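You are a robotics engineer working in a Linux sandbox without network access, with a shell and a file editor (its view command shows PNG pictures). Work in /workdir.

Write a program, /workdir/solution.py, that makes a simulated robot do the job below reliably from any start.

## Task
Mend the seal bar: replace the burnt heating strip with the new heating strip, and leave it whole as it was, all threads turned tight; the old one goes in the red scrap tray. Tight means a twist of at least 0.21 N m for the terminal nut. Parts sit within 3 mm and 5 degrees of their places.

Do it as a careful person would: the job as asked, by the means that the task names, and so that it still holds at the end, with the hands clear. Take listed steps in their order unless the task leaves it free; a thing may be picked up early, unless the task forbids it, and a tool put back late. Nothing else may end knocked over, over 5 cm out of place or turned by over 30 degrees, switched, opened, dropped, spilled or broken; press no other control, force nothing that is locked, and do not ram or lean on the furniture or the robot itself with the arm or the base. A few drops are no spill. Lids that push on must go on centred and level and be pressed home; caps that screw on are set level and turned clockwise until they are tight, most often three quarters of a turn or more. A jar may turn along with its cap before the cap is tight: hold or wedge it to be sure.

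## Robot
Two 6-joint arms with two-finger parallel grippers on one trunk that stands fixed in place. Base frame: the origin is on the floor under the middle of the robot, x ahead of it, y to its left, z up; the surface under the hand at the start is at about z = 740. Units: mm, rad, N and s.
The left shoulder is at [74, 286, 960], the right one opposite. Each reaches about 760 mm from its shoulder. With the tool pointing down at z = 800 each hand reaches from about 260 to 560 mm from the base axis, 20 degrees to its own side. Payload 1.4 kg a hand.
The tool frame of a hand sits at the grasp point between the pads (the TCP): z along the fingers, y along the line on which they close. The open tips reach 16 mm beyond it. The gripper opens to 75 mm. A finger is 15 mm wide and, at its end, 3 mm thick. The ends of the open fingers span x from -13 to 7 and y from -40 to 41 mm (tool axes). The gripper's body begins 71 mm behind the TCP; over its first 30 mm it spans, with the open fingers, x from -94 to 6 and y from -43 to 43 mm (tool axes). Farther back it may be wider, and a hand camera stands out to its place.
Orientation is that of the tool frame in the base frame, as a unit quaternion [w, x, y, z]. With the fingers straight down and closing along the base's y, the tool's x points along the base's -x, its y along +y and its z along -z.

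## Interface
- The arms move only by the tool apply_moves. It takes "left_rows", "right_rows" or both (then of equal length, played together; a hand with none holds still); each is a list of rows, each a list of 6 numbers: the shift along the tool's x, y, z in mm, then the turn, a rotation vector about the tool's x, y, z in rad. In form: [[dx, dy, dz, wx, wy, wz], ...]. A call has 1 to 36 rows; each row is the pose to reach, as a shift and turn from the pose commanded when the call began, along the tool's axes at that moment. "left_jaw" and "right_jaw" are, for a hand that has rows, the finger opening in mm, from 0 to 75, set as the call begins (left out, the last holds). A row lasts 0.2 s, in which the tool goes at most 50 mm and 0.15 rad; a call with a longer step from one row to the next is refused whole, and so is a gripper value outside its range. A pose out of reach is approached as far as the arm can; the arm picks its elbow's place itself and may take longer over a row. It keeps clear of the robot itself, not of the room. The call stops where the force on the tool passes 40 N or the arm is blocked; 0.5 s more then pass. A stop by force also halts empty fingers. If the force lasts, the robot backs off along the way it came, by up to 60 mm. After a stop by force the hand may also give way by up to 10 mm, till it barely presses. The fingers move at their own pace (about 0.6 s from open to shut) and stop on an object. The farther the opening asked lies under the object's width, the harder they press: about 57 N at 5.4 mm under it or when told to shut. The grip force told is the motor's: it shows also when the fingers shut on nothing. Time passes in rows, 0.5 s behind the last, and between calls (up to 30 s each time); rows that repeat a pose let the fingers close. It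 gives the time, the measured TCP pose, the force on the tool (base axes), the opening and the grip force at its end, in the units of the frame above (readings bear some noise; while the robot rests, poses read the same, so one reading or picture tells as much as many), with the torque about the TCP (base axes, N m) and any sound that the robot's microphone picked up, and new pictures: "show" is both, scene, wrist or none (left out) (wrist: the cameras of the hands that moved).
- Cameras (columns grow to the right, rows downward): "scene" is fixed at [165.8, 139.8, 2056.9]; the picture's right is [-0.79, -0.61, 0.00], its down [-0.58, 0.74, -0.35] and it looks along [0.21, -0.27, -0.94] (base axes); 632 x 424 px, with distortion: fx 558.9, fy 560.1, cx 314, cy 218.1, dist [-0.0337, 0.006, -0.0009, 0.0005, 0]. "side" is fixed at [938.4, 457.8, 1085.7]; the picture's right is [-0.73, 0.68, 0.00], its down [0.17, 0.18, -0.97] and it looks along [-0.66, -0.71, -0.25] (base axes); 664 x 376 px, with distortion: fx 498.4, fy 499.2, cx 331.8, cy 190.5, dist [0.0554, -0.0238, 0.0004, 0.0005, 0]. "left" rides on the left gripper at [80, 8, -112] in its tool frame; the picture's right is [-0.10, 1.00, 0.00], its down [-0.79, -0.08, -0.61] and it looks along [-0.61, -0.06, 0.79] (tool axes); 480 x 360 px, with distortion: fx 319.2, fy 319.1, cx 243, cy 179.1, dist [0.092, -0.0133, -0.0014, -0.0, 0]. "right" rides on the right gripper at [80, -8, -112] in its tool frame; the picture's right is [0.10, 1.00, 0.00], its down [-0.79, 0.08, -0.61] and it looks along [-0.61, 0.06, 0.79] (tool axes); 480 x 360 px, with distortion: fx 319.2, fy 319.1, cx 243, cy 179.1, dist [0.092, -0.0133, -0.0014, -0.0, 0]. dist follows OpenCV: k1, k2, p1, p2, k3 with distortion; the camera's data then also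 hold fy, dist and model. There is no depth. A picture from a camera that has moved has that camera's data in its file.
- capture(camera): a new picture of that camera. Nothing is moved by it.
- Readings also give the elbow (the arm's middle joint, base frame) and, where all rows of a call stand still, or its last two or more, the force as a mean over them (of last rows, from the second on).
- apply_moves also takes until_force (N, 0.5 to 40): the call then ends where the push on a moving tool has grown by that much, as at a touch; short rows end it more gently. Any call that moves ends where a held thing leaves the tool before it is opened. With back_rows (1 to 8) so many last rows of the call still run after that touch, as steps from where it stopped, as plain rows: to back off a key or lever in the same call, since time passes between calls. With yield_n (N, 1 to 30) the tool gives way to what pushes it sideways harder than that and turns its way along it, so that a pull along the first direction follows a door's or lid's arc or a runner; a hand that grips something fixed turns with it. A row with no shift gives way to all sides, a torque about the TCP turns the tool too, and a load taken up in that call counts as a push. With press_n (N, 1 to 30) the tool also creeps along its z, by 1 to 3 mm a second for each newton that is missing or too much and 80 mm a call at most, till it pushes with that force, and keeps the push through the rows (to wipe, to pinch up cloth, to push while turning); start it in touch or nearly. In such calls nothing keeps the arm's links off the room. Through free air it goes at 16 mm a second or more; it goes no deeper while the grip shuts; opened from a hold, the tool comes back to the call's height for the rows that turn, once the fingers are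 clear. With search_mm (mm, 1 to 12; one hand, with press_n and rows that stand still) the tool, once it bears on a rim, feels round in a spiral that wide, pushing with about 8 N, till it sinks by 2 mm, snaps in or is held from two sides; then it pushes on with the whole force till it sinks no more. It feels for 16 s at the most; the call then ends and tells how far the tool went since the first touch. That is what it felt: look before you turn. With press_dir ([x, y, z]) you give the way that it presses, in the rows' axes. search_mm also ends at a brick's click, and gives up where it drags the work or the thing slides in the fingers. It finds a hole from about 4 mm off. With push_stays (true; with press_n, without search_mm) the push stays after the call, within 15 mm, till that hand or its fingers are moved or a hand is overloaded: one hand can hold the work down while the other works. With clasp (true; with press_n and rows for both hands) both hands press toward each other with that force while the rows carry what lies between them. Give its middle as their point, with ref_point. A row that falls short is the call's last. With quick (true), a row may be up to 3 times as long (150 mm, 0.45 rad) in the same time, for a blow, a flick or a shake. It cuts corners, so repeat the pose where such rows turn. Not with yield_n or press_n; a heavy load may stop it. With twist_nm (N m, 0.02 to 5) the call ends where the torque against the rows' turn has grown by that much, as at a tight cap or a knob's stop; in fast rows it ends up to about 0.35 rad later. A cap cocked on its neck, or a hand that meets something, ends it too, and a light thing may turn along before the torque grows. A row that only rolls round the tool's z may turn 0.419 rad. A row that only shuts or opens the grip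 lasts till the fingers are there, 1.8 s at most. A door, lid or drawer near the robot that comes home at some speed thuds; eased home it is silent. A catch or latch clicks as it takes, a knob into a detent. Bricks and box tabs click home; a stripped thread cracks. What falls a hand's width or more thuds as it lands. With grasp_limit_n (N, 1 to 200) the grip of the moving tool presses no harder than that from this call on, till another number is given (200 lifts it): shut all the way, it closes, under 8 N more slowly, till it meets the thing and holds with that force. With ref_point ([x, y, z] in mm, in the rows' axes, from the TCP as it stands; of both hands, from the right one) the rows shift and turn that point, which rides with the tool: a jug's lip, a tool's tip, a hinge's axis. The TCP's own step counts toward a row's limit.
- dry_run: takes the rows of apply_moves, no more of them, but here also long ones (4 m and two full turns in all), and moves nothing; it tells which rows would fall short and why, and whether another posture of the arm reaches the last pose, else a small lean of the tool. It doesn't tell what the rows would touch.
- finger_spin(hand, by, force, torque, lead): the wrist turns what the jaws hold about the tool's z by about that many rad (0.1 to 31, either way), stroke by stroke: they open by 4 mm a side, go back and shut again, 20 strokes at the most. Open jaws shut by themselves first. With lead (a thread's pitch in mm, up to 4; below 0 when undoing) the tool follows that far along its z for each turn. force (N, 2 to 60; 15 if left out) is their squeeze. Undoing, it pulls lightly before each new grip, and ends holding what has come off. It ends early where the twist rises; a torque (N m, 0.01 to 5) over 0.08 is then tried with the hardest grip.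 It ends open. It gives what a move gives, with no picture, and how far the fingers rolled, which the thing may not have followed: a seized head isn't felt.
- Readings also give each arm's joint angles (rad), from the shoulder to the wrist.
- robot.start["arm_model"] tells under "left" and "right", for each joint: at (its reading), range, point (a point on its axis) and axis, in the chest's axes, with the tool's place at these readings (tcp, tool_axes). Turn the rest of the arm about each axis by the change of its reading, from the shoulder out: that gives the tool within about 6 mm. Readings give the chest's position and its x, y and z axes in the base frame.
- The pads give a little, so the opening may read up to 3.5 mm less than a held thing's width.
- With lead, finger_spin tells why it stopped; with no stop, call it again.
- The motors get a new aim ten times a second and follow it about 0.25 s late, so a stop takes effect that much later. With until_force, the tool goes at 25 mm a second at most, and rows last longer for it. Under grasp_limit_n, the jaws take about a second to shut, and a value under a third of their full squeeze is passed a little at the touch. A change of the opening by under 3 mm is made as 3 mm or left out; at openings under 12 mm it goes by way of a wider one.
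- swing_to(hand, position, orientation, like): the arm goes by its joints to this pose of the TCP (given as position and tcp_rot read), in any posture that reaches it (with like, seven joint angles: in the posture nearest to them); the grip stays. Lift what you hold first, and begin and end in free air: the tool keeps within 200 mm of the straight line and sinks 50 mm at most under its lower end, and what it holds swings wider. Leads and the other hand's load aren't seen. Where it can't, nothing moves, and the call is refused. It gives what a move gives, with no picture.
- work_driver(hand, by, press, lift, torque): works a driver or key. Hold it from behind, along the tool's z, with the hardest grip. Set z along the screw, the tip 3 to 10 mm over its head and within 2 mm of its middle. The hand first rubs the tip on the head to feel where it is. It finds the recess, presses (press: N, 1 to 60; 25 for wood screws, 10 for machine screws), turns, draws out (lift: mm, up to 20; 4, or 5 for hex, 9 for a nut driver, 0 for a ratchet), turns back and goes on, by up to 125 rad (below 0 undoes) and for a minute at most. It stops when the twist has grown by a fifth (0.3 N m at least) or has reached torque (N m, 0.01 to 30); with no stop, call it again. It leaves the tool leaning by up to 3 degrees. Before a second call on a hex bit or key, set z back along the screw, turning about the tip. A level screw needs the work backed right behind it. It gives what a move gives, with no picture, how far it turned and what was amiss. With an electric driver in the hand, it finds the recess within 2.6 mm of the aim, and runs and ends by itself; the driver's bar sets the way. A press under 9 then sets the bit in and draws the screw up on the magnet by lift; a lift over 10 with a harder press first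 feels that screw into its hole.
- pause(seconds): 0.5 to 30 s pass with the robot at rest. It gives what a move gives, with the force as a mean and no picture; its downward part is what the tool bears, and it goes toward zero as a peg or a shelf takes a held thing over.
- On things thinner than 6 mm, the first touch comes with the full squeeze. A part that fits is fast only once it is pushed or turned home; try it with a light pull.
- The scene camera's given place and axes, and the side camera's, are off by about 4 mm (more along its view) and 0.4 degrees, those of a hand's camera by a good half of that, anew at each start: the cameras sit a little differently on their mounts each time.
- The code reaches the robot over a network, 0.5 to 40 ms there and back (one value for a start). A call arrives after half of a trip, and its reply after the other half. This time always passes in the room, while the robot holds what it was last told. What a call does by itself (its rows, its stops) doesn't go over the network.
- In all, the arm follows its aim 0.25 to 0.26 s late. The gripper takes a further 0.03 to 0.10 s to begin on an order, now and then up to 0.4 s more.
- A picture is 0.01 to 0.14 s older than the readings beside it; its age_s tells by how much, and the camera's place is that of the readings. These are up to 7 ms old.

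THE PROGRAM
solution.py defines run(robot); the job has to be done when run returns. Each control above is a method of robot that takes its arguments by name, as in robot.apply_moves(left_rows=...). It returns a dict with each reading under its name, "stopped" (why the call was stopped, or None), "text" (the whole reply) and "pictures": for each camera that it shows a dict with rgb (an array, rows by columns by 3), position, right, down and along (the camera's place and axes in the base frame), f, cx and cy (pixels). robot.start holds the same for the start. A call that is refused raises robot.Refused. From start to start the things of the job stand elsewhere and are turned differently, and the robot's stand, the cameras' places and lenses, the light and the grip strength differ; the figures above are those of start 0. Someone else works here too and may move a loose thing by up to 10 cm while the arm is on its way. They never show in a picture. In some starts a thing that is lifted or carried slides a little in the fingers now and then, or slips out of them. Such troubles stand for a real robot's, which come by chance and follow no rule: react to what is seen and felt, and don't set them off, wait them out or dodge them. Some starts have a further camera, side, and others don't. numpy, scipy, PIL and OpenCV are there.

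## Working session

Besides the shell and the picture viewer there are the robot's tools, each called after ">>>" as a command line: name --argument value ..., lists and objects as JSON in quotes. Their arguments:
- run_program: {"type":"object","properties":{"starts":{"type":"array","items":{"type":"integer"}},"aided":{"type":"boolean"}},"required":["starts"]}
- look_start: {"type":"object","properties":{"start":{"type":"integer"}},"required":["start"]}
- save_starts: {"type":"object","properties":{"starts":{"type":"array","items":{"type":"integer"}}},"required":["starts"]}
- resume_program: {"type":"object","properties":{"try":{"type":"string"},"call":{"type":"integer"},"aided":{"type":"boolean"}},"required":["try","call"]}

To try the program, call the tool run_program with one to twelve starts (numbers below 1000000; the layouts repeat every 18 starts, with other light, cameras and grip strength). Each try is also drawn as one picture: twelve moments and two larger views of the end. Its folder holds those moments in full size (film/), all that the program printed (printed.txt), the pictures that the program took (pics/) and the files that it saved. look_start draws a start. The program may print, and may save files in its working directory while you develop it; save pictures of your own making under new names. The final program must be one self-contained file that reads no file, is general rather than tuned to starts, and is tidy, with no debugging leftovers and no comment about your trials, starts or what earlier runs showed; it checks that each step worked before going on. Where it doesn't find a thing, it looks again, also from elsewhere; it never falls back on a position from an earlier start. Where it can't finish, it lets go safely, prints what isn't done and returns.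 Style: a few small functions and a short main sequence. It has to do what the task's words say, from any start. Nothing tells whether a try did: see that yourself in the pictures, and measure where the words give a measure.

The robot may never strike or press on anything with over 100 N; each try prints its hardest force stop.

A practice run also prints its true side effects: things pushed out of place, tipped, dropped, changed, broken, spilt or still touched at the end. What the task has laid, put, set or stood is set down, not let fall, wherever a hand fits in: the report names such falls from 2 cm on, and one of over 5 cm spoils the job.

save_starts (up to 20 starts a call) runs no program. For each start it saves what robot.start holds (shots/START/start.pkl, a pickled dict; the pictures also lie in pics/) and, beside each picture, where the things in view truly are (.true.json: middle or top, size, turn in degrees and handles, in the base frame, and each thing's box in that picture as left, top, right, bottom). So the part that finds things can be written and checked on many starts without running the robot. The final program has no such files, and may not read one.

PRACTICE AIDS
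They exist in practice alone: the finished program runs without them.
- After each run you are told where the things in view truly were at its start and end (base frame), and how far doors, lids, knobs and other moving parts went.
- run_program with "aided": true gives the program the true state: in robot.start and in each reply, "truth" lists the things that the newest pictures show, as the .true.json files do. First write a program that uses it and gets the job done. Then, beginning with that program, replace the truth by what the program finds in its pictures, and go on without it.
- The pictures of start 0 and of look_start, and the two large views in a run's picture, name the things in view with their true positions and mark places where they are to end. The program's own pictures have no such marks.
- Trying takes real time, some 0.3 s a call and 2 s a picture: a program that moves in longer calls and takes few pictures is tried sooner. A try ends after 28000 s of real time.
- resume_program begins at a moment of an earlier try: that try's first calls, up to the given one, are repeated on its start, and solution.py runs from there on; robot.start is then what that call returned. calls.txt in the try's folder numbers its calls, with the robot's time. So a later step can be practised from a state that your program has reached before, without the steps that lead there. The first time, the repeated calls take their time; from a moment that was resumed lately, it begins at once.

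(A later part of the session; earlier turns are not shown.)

View /workdir/view/a.jpg

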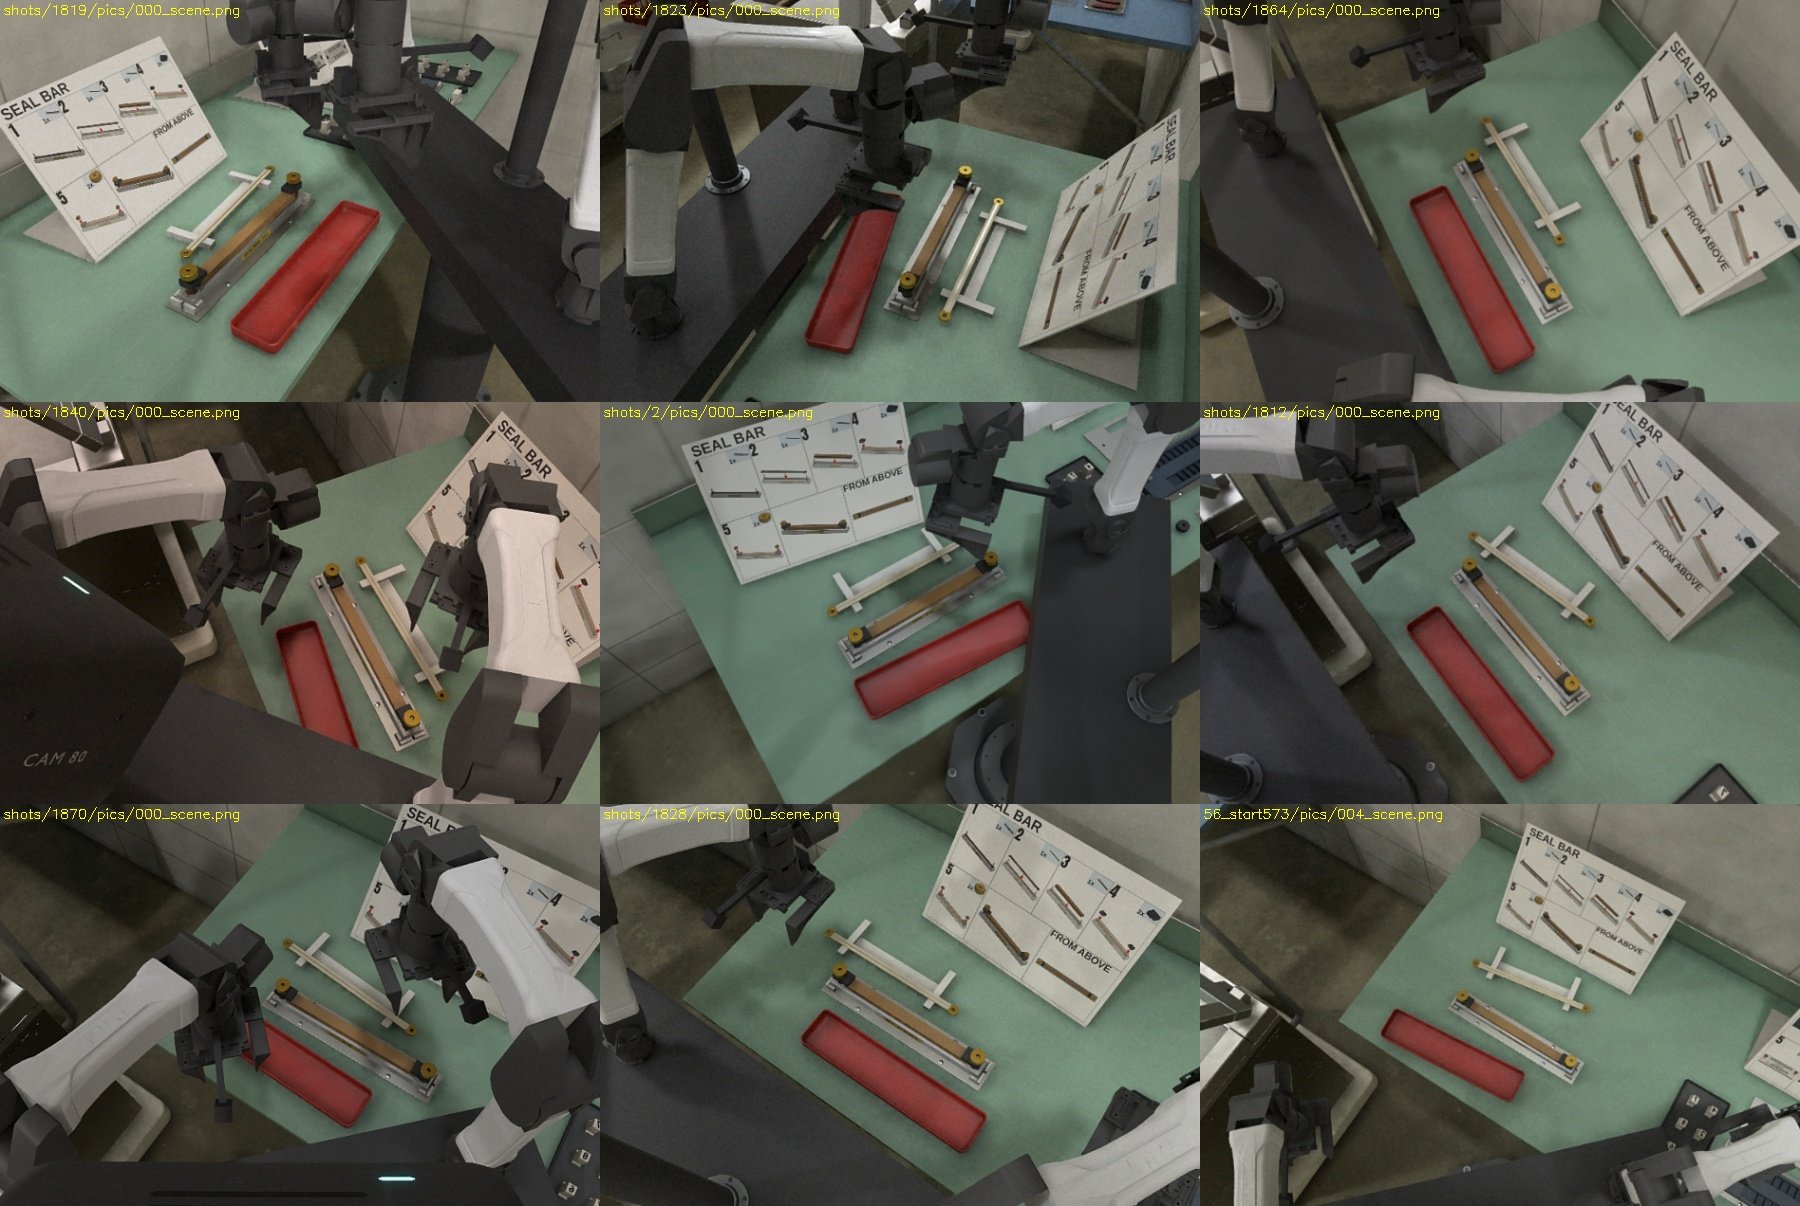

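```bash
cd /workdir/dev; wc -l main.py; sed -n 1,520p main.py
```

```text
1496 main.py
"""Replaces the burnt heating strip of a seal bar.

Every part is known as a small solid model. The scene camera finds the parts roughly. The hand cameras then lay the
models' outlines on their pictures, which tells where a part is, how it sits in the fingers and how far the arm's own
readings are off. Poses are 4 x 4 matrices; lengths are in mm and angles in rad.
"""
from contextlib import suppress
from copy import copy
from itertools import chain, product

import cv2
import numpy as np
from numpy.linalg import inv, norm
from scipy.linalg import block_diag
from scipy.ndimage import distance_transform_edt, label
from scipy.spatial import ConvexHull
from scipy.spatial.transform import Rotation

TABLE = 740.0       # height of the bench
STUD = 158.0        # the two studs stand this far from the middle of the bar
STUD_TOP = 65.0     # heights over the bench: the top of a stud,
SHANK = 54.0        # the shoulder under its thread
CARRY = 90.0        # and the level at which things are carried
CELL = 3.0          # grain of the map of the bench
MAP = np.mgrid[60:820:CELL, -640:500:CELL].transpose(1, 2, 0)
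LEANS = np.radians([0, 12, 22, 30, 38, 45])    # of the hand at work,
TILTS = np.radians(np.linspace(-30, 48, 6))    # and when it turns a fallen part over
NUT_TURNS = 6.0     # turns between a tight nut and a free one, at 1 mm a turn
BESIDE = 5.5        # a part that sinks farther than this from a stud has missed it
ALOOF = 0.75        # a part between the fingers looks so much farther off than it is
FAINT = 0.2         # share of its outline by which a part counts as glimpsed,
SEEN = 0.33         # as seen
CLEAR = 0.47        # and as seen clearly
TIGHT = 0.38        # twist (N m) to be read at a tight nut, with the friction of the wrist,
AMPLE = 0.46        # and the one at which to stop at once
ATTEMPTS = 8
BEAM = (185, 455, 880)    # the beam that bears the arms, with some room round it, ends at this x, y and z
DOWN = np.diag([-1.0, 1, -1, 1])    # the tool, pointing down
TAPS = [0.85 * k ** 0.5 * np.array([np.cos(2.4 * k), np.sin(2.4 * k)]) for k in range(28)]    # where to feel for a stud


class Mishap(Exception):
    """A step did not work out."""


# ---------------------------------------------------------------- poses

def pose(p=(0, 0, 0), turn=(0, 0, 0)):
    T = np.eye(4)
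    T[:3, :3] = turn if np.shape(turn) == (3, 3) else Rotation.from_rotvec(turn).as_matrix()
    T[:3, 3] = p
    return T


def flat(x=0.0, y=0.0, z=0.0, yaw=0.0):
    c, s = np.cos(yaw), np.sin(yaw)
    return np.array([[c, -s, 0, x], [s, c, 0, y], [0, 0, 1, z], [0, 0, 0, 1.0]])


def pinch(p, heading=0.0, lean=0.0):
    """The tool pose with the fingertips at p, pointing down and leaning so that they point towards the heading."""
    return flat(*p, heading) @ pose(turn=(0, np.pi - lean, 0)) @ flat(1.2 - 6.1 * lean, 0, -14.7)


def gap(A, B):
    """The shift and turn that lead from pose B to pose A."""
    return np.r_[A[:3, 3] - B[:3, 3], Rotation.from_matrix(A[:3, :3] @ B[:3, :3].T).as_rotvec()]


def nudge(T, v):
    return pose(T[:3, 3] + v[:3], Rotation.from_rotvec(v[3:]).as_matrix() @ T[:3, :3])


def heading_of(T):
    return np.arctan2(T[1, 0], T[0, 0])


def up(T, height):
    return flat(z=height) @ T


def carry(T, points):
    return np.asarray(points, float) @ T[:3, :3].T + T[:3, 3]


def unit(v):
    return v / (norm(v, axis=-1, keepdims=True) + 1e-12)


def dot(a, b):
    return (a * b).sum(-1)


def levered(v):
    """Maps a small motion about one point to the same motion about the point v away."""
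    return np.block([[np.eye(3), np.cross(np.eye(3), v).T], [np.zeros((3, 3)), np.eye(3)]])


def cell_of(p):
    cells = np.clip(np.rint((p[..., :2] - MAP[0, 0]) / CELL), 0, np.array(MAP.shape[:2]) - 1).astype(int)
    return cells[..., 0], cells[..., 1]


def depth_in(area):
    """How far each cell of the map lies inside an area; negative outside."""
    return CELL * (distance_transform_edt(area) - distance_transform_edt(~area))


def leeway(*sigma):
    """The covariance of a pose, from three deviations in mm and three in degrees."""
    return np.diag(np.square(np.multiply(sigma, [1, 1, 1, *[np.pi / 180] * 3]))) + 1e-12 * np.eye(6)


def loose(mm, degrees):
    return leeway(mm, mm, 0.1, 0, 0, degrees)


# ---------------------------------------------------------------- models

GREEN, STEEL, BRASS, BLACK = (105, 135, 115), (150, 150, 150), (140, 105, 25), (35, 36, 38)
TAN, MICA, BURNT, BROWN, RED = (145, 105, 62), (170, 155, 120), (70, 50, 42), (62, 36, 28), (130, 35, 35)
PLATE = (151, 151, 151)
FLANKS = {BRASS: (90, 85, 25), PLATE: GREEN}    # upright faces of metal mirror the bench


def tone(colour):
    return np.log(np.add(colour, 20.0))


class Solid:
    """A convex body, with points along its edges (place, step to the next one, normals of both faces)."""

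    def __init__(self, corners, colour, spacing=3.0):
        hull = ConvexHull(corners)
        self.corners, self.planes = hull.points[hull.vertices], np.unique(hull.equations.round(6), axis=0)
        self.tones = tone(np.where(np.abs(self.planes[:, 2:3]) > 0.5, colour, FLANKS.get(colour, colour)))
        rows = []
        for (i, k), j in np.ndenumerate(hull.neighbors):
            n1, n2 = hull.equations[[i, j], :3]
            if spacing and i < j and n1 @ n2 < 0.9999:
                a, b = hull.points[np.delete(hull.simplices[i], k)]
                count = int(norm(b - a) / spacing) + 1
                rows += [[a + (b - a) * (s + 0.5) / count, (b - a) / count, n1, n2] for s in range(count)]
        self.edges = np.reshape(rows, (-1, 4, 3))


def box(x, y, z, colour, spacing=3.0):
    return Solid([(a, b, c) for a in x for b in y for c in z], colour, spacing)


def disc(x, radius, z, colour):
    turns = np.linspace(0, 2 * np.pi, 32 if radius > 6 else 16, endpoint=False)
    return Solid([(x + radius * np.cos(a), radius * np.sin(a), c) for a in turns for c in z], colour, 2.0)


def finger(side):
    """Only the tip has edges to be looked for; the rest just hides things."""
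    cuts = [(14.7, -7, 0, 2.7), (-8, -26.4, 0.3, 6.7), (-45, -64, 0.3, 21), (-70, -94, -2, 30)]
    rings = [[(x, side * y, z) for x in (4.6, back) for y in (inner, outer)] for z, back, inner, outer in cuts]
    return [Solid(rings[k] + rings[k + 1], BLACK, 0 if k else 1.5) for k in range(3)]


ENDS = (1, -1)
YAWS = [flat(yaw=k * np.pi / 9) for k in range(18)]
FINGERS = {side: finger(side) for side in ENDS}
PALM = [box((-94, 6), (-70, 70), (-100, -60), BLACK, 0)]
STAND = [box((-82, 160), (-430, 430), (793, 858), BLACK, 0)]
JIG = [box((-189.7, 189.7), (-33.5, 33.5), (0, 4), PLATE, 5)] + [
    box(np.multiply(a, x), np.multiply(b, y), (4, 18.7), STEEL)
    for a in ENDS for b in ENDS for x, y in (((161.5, 179), (19.5, 25.1)), ((179, 184.2), (2.5, 25.1)))]
BAR = [box((-175, 175), (-15.8, 15.8), (4, 26), STEEL, 4), box((-148, 148), (-3.5, 3.5), (26, 36), BROWN, 4)] + [
    disc(a * STUD, *rest) for a in ENDS
    for rest in ((10, (26, 36), BROWN), (2.95, (36, STUD_TOP), STEEL))]
EYELETS = [disc(a * STUD, 11, (0.5, 3.6), BRASS) for a in ENDS]
NEW_STRIP, OLD_STRIP = ([box((-148.5, 148.5), (-7, 7), (0, 4), colour, 4)] + EYELETS for colour in (MICA, BURNT))
COVER = [box((-144, 144), (-10.9, 10.9), (13, 16), TAN)] + [box((-144, 144), (a * 8, a * 10.9), (0, 13), TAN) for a in ENDS]
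CLAMP = [box((-13, 13), (-13, 13), (0, 14), BLACK, 2), box((13, 26), (-13, 13), (3.5, 14), BLACK, 2),
         disc(0, 3.7, (-0.02, 14.02), (8, 8, 8))]
NUT = [disc(0, 14.04, (5, 16), BRASS), disc(0, 7, (0, 5), BRASS), disc(0, 3.4, (-0.02, 16.02), (55, 52, 20))]
REST = [box((-102, 102), (-13, 13), (0, 3), PLATE, 5)] + [box((a * 102, a * 118), (-50, 50), (0, 14), PLATE) for a in ENDS]
TRAY = [box((-186, 186), (-39, 39), (0, 4), RED, 0)] + [    # only the outside of its rim shows as an edge
    box(np.multiply(a, x), np.multiply(a, y), z, RED, spacing) for a in ENDS for x, y, z, spacing in (
        ((-186, 186), (35, 41.5), (0, 24), 0), ((-176, 176), (41, 41.8), (22, 24), 5),
        ((183, 189), (-38, 38), (0, 24), 0), ((188.5, 189.3), (-28, 28), (22, 24), 3))]


def lengthwise(xs, z):
    """Grips at some points along a long part."""
    return [((x, 0, z), 0) for x in xs]


class Part:
    """A thing and its place. `turns` are the yaws at which it looks the same, `falls` the other ways in which it can
    lie, `span` its length and width between the fingers, `grips` the points and headings at which the fingertips may
    hold it, `spare` more of these that only serve off the bar, `core` the point by which it is turned over, `seat` its
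    place on the bar, `rims` the levels at which it may catch on the way there and `tail` the distance to the end of a
    long part."""

    def __init__(self, name, solids, place=None, turns=2, falls=(), span=(0, 0), grips=(), spare=(), core=(0, 0, 0),
                 seat=np.eye(4), rims=(), tail=0.0):
        self.name, self.solids, self.place = name, solids, place
        self.span, self.grips, self.spare, self.core, self.seat, self.tail = span, grips, spare, core, seat, tail
        self.rims = np.subtract(rims, seat[2, 3])
        self.spine = np.outer(np.linspace(-tail, tail, 7 if tail else 1), (1, 0, 0))
        self.turns = [flat(yaw=2 * np.pi * k / turns) for k in range(turns)]
        self.rests = [pose(turn=np.radians((roll, pitch, 0))) for roll, pitch in ((0, 0), *falls)]
        self.lay = self.refuge = None     # where it last lay, and where it can be set down
        self.lost = self.astray = False   # whether it has to be found anew, and whether it may lie askew on something
        self.undone = 0.0                 # the turns by which it is unscrewed

    def at(self, place):
        twin = copy(self)
        twin.place = place
        return twin

    def moved(self, motion):
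        return self.at(motion @ self.place)

    def corners(self):
        return carry(self.place, np.concatenate([solid.corners for solid in self.solids]))

    def width(self, grip):
        return norm(self.span * grip[:2, 1])

    def resting(self, place, level):
        """The place, raised or lowered till the part touches the level."""
        return up(place, level - self.at(place).corners()[:, 2].min())

    def fallen(self):
        return self.astray or self.place[2, 2] < 0.999


# ---------------------------------------------------------------- seeing

class View:
    """A picture and the place of its camera."""

    def __init__(self, pic, place=None):
        self.pic, self.rgb, self.f, self.slopes = pic, pic["rgb"].astype(np.float32), pic["f"], {}
        axes = Rotation.from_matrix(np.column_stack([pic["right"], pic["down"], pic["along"]])).as_matrix()
        self.place = pose(pic["position"], axes) if place is None else place

    def pixels(self, xy):
        k1, k2, p1, p2, k3 = self.pic.get("dist", np.zeros(5))
        x, y = xy[..., 0], xy[..., 1]
        r2 = np.minimum(x * x + y * y, 1.5)
        k = 1 + r2 * (k1 + r2 * (k2 + r2 * k3))
        u = x * k + 2 * p1 * x * y + p2 * (r2 + 2 * x * x)
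        v = y * k + 2 * p2 * x * y + p1 * (r2 + 2 * y * y)
        return np.stack([self.f * u + self.pic["cx"], self.pic.get("fy", self.f) * v + self.pic["cy"]], -1)

    def shows(self, xy):
        px = self.pixels(xy)
        return ((px > 3) & (px < np.array(self.rgb.shape[1::-1]) - 4)).all(-1)

    def sample(self, image, xy):
        return cv2.remap(image, self.pixels(xy).astype(np.float32), None, cv2.INTER_LINEAR)

    def slope(self, blur):
        """The colour gradients along columns and rows, relative to the brightness round about."""
        if blur not in self.slopes:
            smooth = cv2.GaussianBlur(self.rgb, (0, 0), blur)
            level = cv2.GaussianBlur(self.rgb, (0, 0), 3 + 1.5 * blur) + 0.18 * self.rgb.mean()
            gain = 2.5 * np.hypot(blur, 1.0) / 8
            self.slopes[blur] = [cv2.Sobel(smooth, cv2.CV_32F, *d) * gain / level for d in ((1, 0), (0, 1))]
        return self.slopes[blur]

    def rays(self, z, cells=MAP):
        """The rays to the cells of the map at the level z."""
        c = carry(inv(self.place), np.insert(cells, 2, z, axis=2))
        return c[..., :2] / np.maximum(c[..., 2:], 1)

    def from_above(self, z):
        """The picture laid out on the map at the level z, in tones relative to the bench's green; nan where unseen."""
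        rgb, shown = self.sample(cv2.GaussianBlur(self.rgb, (0, 0), 0.7), self.rays(z)), self.shows(self.rays(z))
        greenness = 3 * rgb[..., 1] - 2 * rgb[..., 0] - rgb[..., 2]
        bench = np.median(rgb[shown & (greenness >= np.percentile(greenness[shown], 80))], axis=0)
        return np.where(shown[..., None], tone(rgb * np.divide(GREEN, bench)) - tone(GREEN), np.nan)

    def bare(self):
        """The cells of the map in which the picture shows the bench itself."""
        tones = cv2.medianBlur(np.float32(np.nan_to_num(self.from_above(TABLE), nan=-9)), 3)
        return (np.abs(tones - tones.mean(2, keepdims=True)).max(2) < 0.07) & (np.abs(tones.mean(2) + 0.1) < 0.5)

    def drawn(self, parts, rays):
        """The tones that a grid of rays would show with nothing but the parts on the bench, and which rays meet them."""
        depth, tones, _ = cast(self.place, parts, rays.reshape(-1, 2))
        layers = np.float32(np.c_[tones - tone(GREEN), depth < 1e4]).reshape(*rays.shape[:2], 4)
        return np.split(cv2.GaussianBlur(layers, (0, 0), 0.8), [3], axis=2)


def cast(camera, parts, xy):
    """The depth, tone and normal of what the rays through xy meet first."""
    rays = np.c_[xy, np.ones(len(xy))]
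    depth, tones, normal = np.full(len(xy), 1e5), np.tile(tone(GREEN), (len(xy), 1)), np.zeros((len(xy), 3))
    for part in parts:
        T = inv(camera) @ part.place
        for solid in part.solids:
            c, hit = carry(T, solid.corners), np.arange(len(xy))
            if c[:, 2].min() > 1:
                span = c[:, :2] / c[:, 2:]
                hit = np.flatnonzero(((xy >= span.min(0)) & (xy <= span.max(0))).all(1))
            n = solid.planes[:, :3] @ T[:3, :3].T
            rate = rays[hit] @ n.T + 1e-12
            t = (n @ T[:3, 3] - solid.planes[:, 3]) / rate
            entries = np.where(rate < 0, t, -np.inf)
            enter = entries.max(1)
            good = (enter < np.where(rate > 0, t, np.inf).min(1)) & (enter > 0) & (enter < depth[hit])
            hit, face = hit[good], entries.argmax(1)[good]
            depth[hit], tones[hit], normal[hit] = enter[good], solid.tones[face], n[face]
    return depth, tones, normal


class Outline:
    """The points on the edges of the movers that a view should show, with the change of colour expected at each."""

    def __init__(self, view, movers, others):
        rows = []
        for part in movers:
            T = inv(view.place) @ part.place
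            rows.append(np.concatenate([solid.edges for solid in part.solids]) @ T[:3, :3].T)
            rows[-1][:, 0] += T[:3, 3]
        P, along, n1, n2 = np.concatenate(rows).transpose(1, 0, 2)
        front1, front2 = (P * n1).sum(1) < 0, (P * n2).sum(1) < 0
        keep = np.where((n1 * n2).sum(1) < 0.85, front1 | front2, front1 != front2) & (P[:, 2] > 30)
        keep[keep] = view.shows(P[keep, :2] / P[keep, 2:])
        P, along = P[keep], along[keep]
        xy = P[:, :2] / P[:, 2:]
        step = (along[:, :2] - xy * along[:, 2:]) / P[:, 2:] * view.f
        across = unit(step[:, ::-1] * [1, -1])
        rays = np.concatenate([xy + across * s / view.f for s in (0, -1.5, 1.5)])
        depth, tones, normal = (np.split(a, 3) for a in cast(view.place, movers + others, rays))
        change = tones[2] - tones[1]
        keep = (depth[0] > P[:, 2] - 0.3) & (change.any(1) | (norm(np.cross(normal[1], normal[2]), axis=1) > 0.7))
        brighter = change.mean(1, keepdims=True)
        unsure = np.abs(brighter) < 0.45    # gloss and shade may make either side the brighter one
        seek, either = unit(change - np.where(unsure, 1, 0.8) * brighter), 0.6 * unsure[:, 0]
        contrast = 0.6 * (seek * change).sum(1) + 0.2 * either
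        weight = np.minimum(norm(step, axis=1) / 5, 1) * np.minimum(contrast / 0.25, 1)
        self.view, self.P, self.xy, self.across, self.weight = view, P[keep], xy[keep], across[keep], weight[keep]
        self.seek, self.either = np.float32(seek / contrast[:, None])[keep], np.float32(either / contrast)[keep]

    def match(self, xy, blur, pick=slice(None)):
        """How much of the expected change the picture has at xy (guesses by points by 2)."""
        across = np.float32(self.across[pick])
        slope = sum(self.view.sample(image, xy) * across[:, [k]] for k, image in enumerate(self.view.slope(blur)))
        return np.einsum("hnc,nc->hn", slope, self.seek[pick]) + np.abs(slope @ np.full(3, 1 / 3, "f")) * self.either[pick]

    def motion(self, frame):
        """How the points move in the picture with shifts along and turns about the axes of the frame."""
        F = inv(self.view.place) @ frame
        axes, lever = F[:3, :3].T, self.P - F[:3, 3]
        d = np.stack([np.broadcast_to(a, lever.shape) for a in axes] + [np.cross(a, lever) for a in axes])
        return (d[..., :2] - self.xy * d[..., 2:]) / self.P[:, 2:]

    def measure(self, reach):
        """For each point, the pixels to the nearest fitting edge of the picture and how clear that edge is."""
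        s = np.arange(-reach, reach + 0.1, 0.5)
        r = self.match(self.xy + s[:, None, None] * self.across / self.view.f, 0.7)
        peak = (r[1:-1] >= r[:-2]) & (r[1:-1] > r[2:])
        worth = np.where(peak, np.tanh(r[1:-1]), 0) * np.exp(-1.1 * (s[1:-1, None] / reach) ** 2)
        k, i = worth.argmax(0) + 1, np.arange(len(self.xy))
        a, b, c = r[k - 1, i], r[k, i], r[k + 1, i]
        offset = s[k] + 0.25 * np.clip((a - c) / np.minimum(a - 2 * b + c, -1e-6), -1, 1)
        return offset, np.where(worth.max(0) > 0, np.clip(1.5 * np.tanh(b) - 0.3, 0, 1), 0)

    def guess(self, frame, root, tries):
        """The best of many random motions, refined on ever sharper pictures."""
        rng = np.random.default_rng(0)
        pick = rng.permutation(len(self.P))[:250]
        J, weight = np.tensordot(root.T, self.motion(frame)[:, pick], 1), self.weight[pick]
        pull = (J * self.across[pick]).sum(2) * self.view.f
        guesses = np.r_[np.zeros((1, 6)), rng.normal(size=(tries, 6)) * 1.2]
        for blur, scatter in ((3, 5), (3, 3), (3, 2), (1.5, 1.5), (1.5, 1), (1.5, 0.7), (0.7, 0.5), (0.7, 0.5)):
            r = np.tanh(np.maximum(self.match(self.xy[pick] + np.tensordot(guesses, J, 1), blur, pick), -0.2))
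            score = r @ weight / weight.sum() - (0.003 + 0.6 / self.weight.sum()) * (guesses ** 2).sum(1)
            best = guesses[np.argsort(-score)[:30]]
            spread = np.linalg.cholesky(inv(pull @ pull.T / len(pick) * 4 / scatter ** 2 + np.eye(6) * 5 / scatter))
            guesses = np.r_[best, np.repeat(best, 15, 0) + rng.normal(size=(450, 6)) @ spread.T]
        return root @ best[0]


def fit(view, movers, others, frame, doubt, tries=600):
    """Lays the outline of the movers on the picture, within the doubt about their pose along the axes of the frame.
    Gives the motion that does it, the share of the outline that was found and what that tells about the pose."""
    x, prior = np.zeros(6), inv(doubt)
    for reach in [0, 0] * (tries > 0) + [4, 3, 2.5, 2.5]:
        motion, here = frame @ pose(x[:3], x[3:]) @ inv(frame), frame @ pose(x[:3])
        outline = Outline(view, [part.moved(motion) for part in movers], others)
        if outline.weight.sum() < 6:
            return np.eye(4), 0.0, np.zeros((6, 6))
        if not reach:
            x += outline.guess(here, np.linalg.cholesky(doubt) * (0.4 if x.any() else 1), tries)
            continue
        offset, clear = outline.measure(reach)
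        J, step = (outline.motion(here) * outline.across).sum(2).T * view.f, np.zeros(6)
        for _ in range(6):
            w = outline.weight * clear / (1 + ((offset - J @ step) / (reach / 4)) ** 2)
            info = J.T @ (J * w[:, None])
            step = np.linalg.solve(info + prior, J.T @ (w * offset) - prior @ x)
        x += step
    share = outline.weight @ (clear * (np.abs(offset - J @ step) < 1.2)) / (outline.weight.sum() + 2)
    return frame @ pose(x[:3], x[3:]) @ inv(frame), share, info


def wary_fit(view, movers, others, frame, narrow, wide, margin):
    """The fit within the narrow doubt, unless one within the wide doubt finds more of the outline by the margin."""
    near = fit(view, movers, others, frame, narrow, 1000)
    far = fit(view, movers, others, frame, wide, 3000) if near[1] + margin < 0.8 else near
    return far if far[1] > near[1] + margin else near


def likely_places(view, movers, odds, backdrop=None):
    """Some places for the first mover at which a drawing of all the movers best explains how the picture differs from
    a backdrop, or from the bare bench. Each comes with its likeness, weighted by the odds of its cell of the map."""
    origin, middle = movers[0].place[:3, 3], np.average(MAP.reshape(-1, 2), 0, odds.ravel() ** 20)
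    corners, by_hue = np.concatenate([part.corners() for part in movers]), np.eye(3) - 0.2
    size, level = int(norm(corners - origin, axis=1).max() / CELL) + 10, corners[:, 2].mean()
    rays = view.rays(level, middle + CELL * (np.indices((2 * size + 1,) * 2).transpose(1, 2, 0) - size))
    behind = np.nan_to_num(backdrop(level)) @ by_hue if backdrop else np.zeros((*odds.shape, 3))
    change = np.nan_to_num(view.from_above(level)) @ by_hue - behind
    seen = np.float32(np.dstack([2 * change, -2 * dot(change, behind), dot(change, change), -2 * behind, dot(behind, behind)]))
    best, yaws = np.zeros((2, *MAP.shape[:2]))
    for yaw in np.arange(-np.pi / len(movers[0].turns), np.pi / len(movers[0].turns), 2.5 / size):
        tones, covered = view.drawn([part.moved(flat(*middle, 0, yaw) @ flat(*-origin[:2])) for part in movers], rays)
        tones, near = np.float32(tones @ by_hue), cv2.dilate(covered, np.ones((5, 5)))
        kernels = np.dstack([tones, covered, near, tones * covered, covered ** 2])
        sums = [cv2.filter2D(seen[..., k], -1, kernels[..., k]) for k in range(9)]
        likeness = odds * sum(sums[:4]) / (sum(sums[4:]) + 1.05 * (tones ** 2).sum())
        yaws[likeness > best], best = yaw, np.maximum(best, likeness)
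    for _ in range(4):
        cell = np.unravel_index(best.argmax(), best.shape)
        if best[cell] > 0.35:
            yield best[cell], flat(*MAP[cell], 0, yaws[cell]) @ flat(*-origin[:2]) @ movers[0].place
        best[norm(MAP - MAP[cell], axis=2) < 30] = 0


def search(view, movers, others, odds):
    """Motions that bring the movers to where the picture seems to show them, each with how surely it does."""
    for likeness, place in likely_places(view, movers, odds):
        rough = place @ inv(movers[0].place)
        fine, share, _ = fit(view, [part.moved(rough) for part in movers], others, pose(place[:3, 3]), loose(6, 1.5))
        yield (likeness + share) / 2, fine @ rough


# ---------------------------------------------------------------- the arms

class Errors:
    """Learns from sightings how far a hand truly is from where it is read. It is a Gaussian process over the offsets
    of the joints, their sag under the hand's weight, an offset of the whole stand and one of the tool. The joints'
    offsets also change with the posture and partly with each move."""
    FIXED = np.r_[np.radians([0.6, 0.6, 0.6, 2.5, 1.5, 3.3]), np.radians([0, 0.15, 0.15, 0.7, 0.5, 0.5]),
                  10, 10, 3, np.radians([0.6, 0.6, 0.3]), 2, 2, 2.5, np.radians([0.25, 0.25, 0.25])] ** 2
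    BY_POSTURE = np.r_[np.radians([0.13, 0.15, 0.08, 0.12, 0.2, 0.2]), np.zeros(18)] ** 2
    PASSING = np.r_[np.radians([0.13, 0.07, 0.04, 0.06, 0.06, 0.06]), np.zeros(18)] ** 2

    def __init__(self):
        self.states, self.errors, self.noises = [np.zeros((0, 6)), np.zeros(0), np.zeros((0, 6, 24))], [], []
        self.inverse, self.weights = np.zeros((0, 0)), np.zeros(0)

    def kinship(self, a, b):
        apart = ((a[0][:, None] - b[0]) ** 2).sum(2)[..., None]
        fresh = 0.7 ** np.abs(a[1][:, None] - b[1])[..., None]
        shared = self.FIXED + self.BY_POSTURE * np.exp(-apart) + self.PASSING * np.exp(-10 * apart) * fresh
        blocks = (a[2][:, None] * shared[:, :, None]) @ b[2].transpose(0, 2, 1)
        return blocks.transpose(0, 2, 1, 3).reshape(6 * len(a[0]), 6 * len(b[0]))

    def mean(self, state):
        return self.kinship(state, self.states) @ self.weights

    def doubt(self, state):
        k = self.kinship(state, self.states)
        return self.kinship(state, state) - k @ self.inverse @ k.T

    def learn(self, state, error, noise):
        self.states = [np.concatenate(pair)[-120:] for pair in zip(self.states, state)]
        self.errors, self.noises = [*self.errors, error][-120:], [*self.noises, noise][-120:]
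        self.inverse = inv(self.kinship(self.states, self.states) + block_diag(*self.noises))
        self.weights = self.inverse @ np.concatenate(self.errors)


class Arm:
    """One arm. Its goals are true poses of the tool; it allows for the errors of its readings and for friction."""
    JOINTS = [0, 1, 3, 4, 5, 6]
    PLAY = 0.003       # backlash of the first joint
    STRETCHED = 0.3    # the least bend of the elbow
    HULL = [(97, 0, -111), (55, 0, -70), (6, 50, -70), (6, -50, -70), (-94, 35, -56), (-94, -35, -56), (0, 0, -260)]

    def __init__(self, robot, side, waiting):
        start, model = robot.start, robot.start["arm_model"][side]
        chest = pose(start["chest position"], Rotation.from_matrix(np.transpose(start["chest axes"])).as_matrix())
        self.robot, self.side, self.waiting = robot, side, waiting
        self.zero, self.limits, axes, points = (np.array(model[k])[self.JOINTS] for k in ("at", "range", "axis", "point"))
        self.axes, self.points = unit(axes @ chest[:3, :3].T), carry(chest, points)
        self.tool = chest @ pose(model["tcp"], Rotation.from_matrix(np.transpose(model["tool_axes"])).as_matrix())
        self.errors, self.moves, self.bias, self.link = Errors(), 0, np.zeros(6), self.zero[0]
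        self.berth, self.hazards = self.folded(waiting)[:2, 3], np.zeros(MAP.shape[:2])
        self.load = self.width = self.hold = self.gripped = self.aside = self.view = self.other = None
        self.halt(start)
        self.mount = inv(self.where()) @ View(start["pictures"][side]).place

    def chain(self, q):
        """The tool's pose as read at the joint angles q, and its Jacobian."""
        T, axes, points, turns = np.eye(4), [], [], Rotation.from_rotvec(self.axes * (q - self.zero)[:, None])
        for axis, point, R in zip(self.axes, self.points, turns.as_matrix()):
            axes.append(T[:3, :3] @ axis)
            points.append(carry(T, point))
            T = T @ pose(point - R @ point, R)
        T = T @ self.tool
        return T, np.c_[np.cross(axes, T[:3, 3] - np.array(points)), axes].T

    def solve(self, goal, q, rounds=30):
        """Joint angles near q at which the tool is read at the goal, and by how much they miss it."""
        scale = np.array([1, 1, 1, 200, 200, 200.0])
        for _ in range(rounds):
            T, J = self.chain(q)
            miss, J = gap(goal, T) * scale, J * scale[:, None]
            if norm(miss) < 0.02:
                break
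            give = inv(J.T @ J + 9 * np.eye(6))
```

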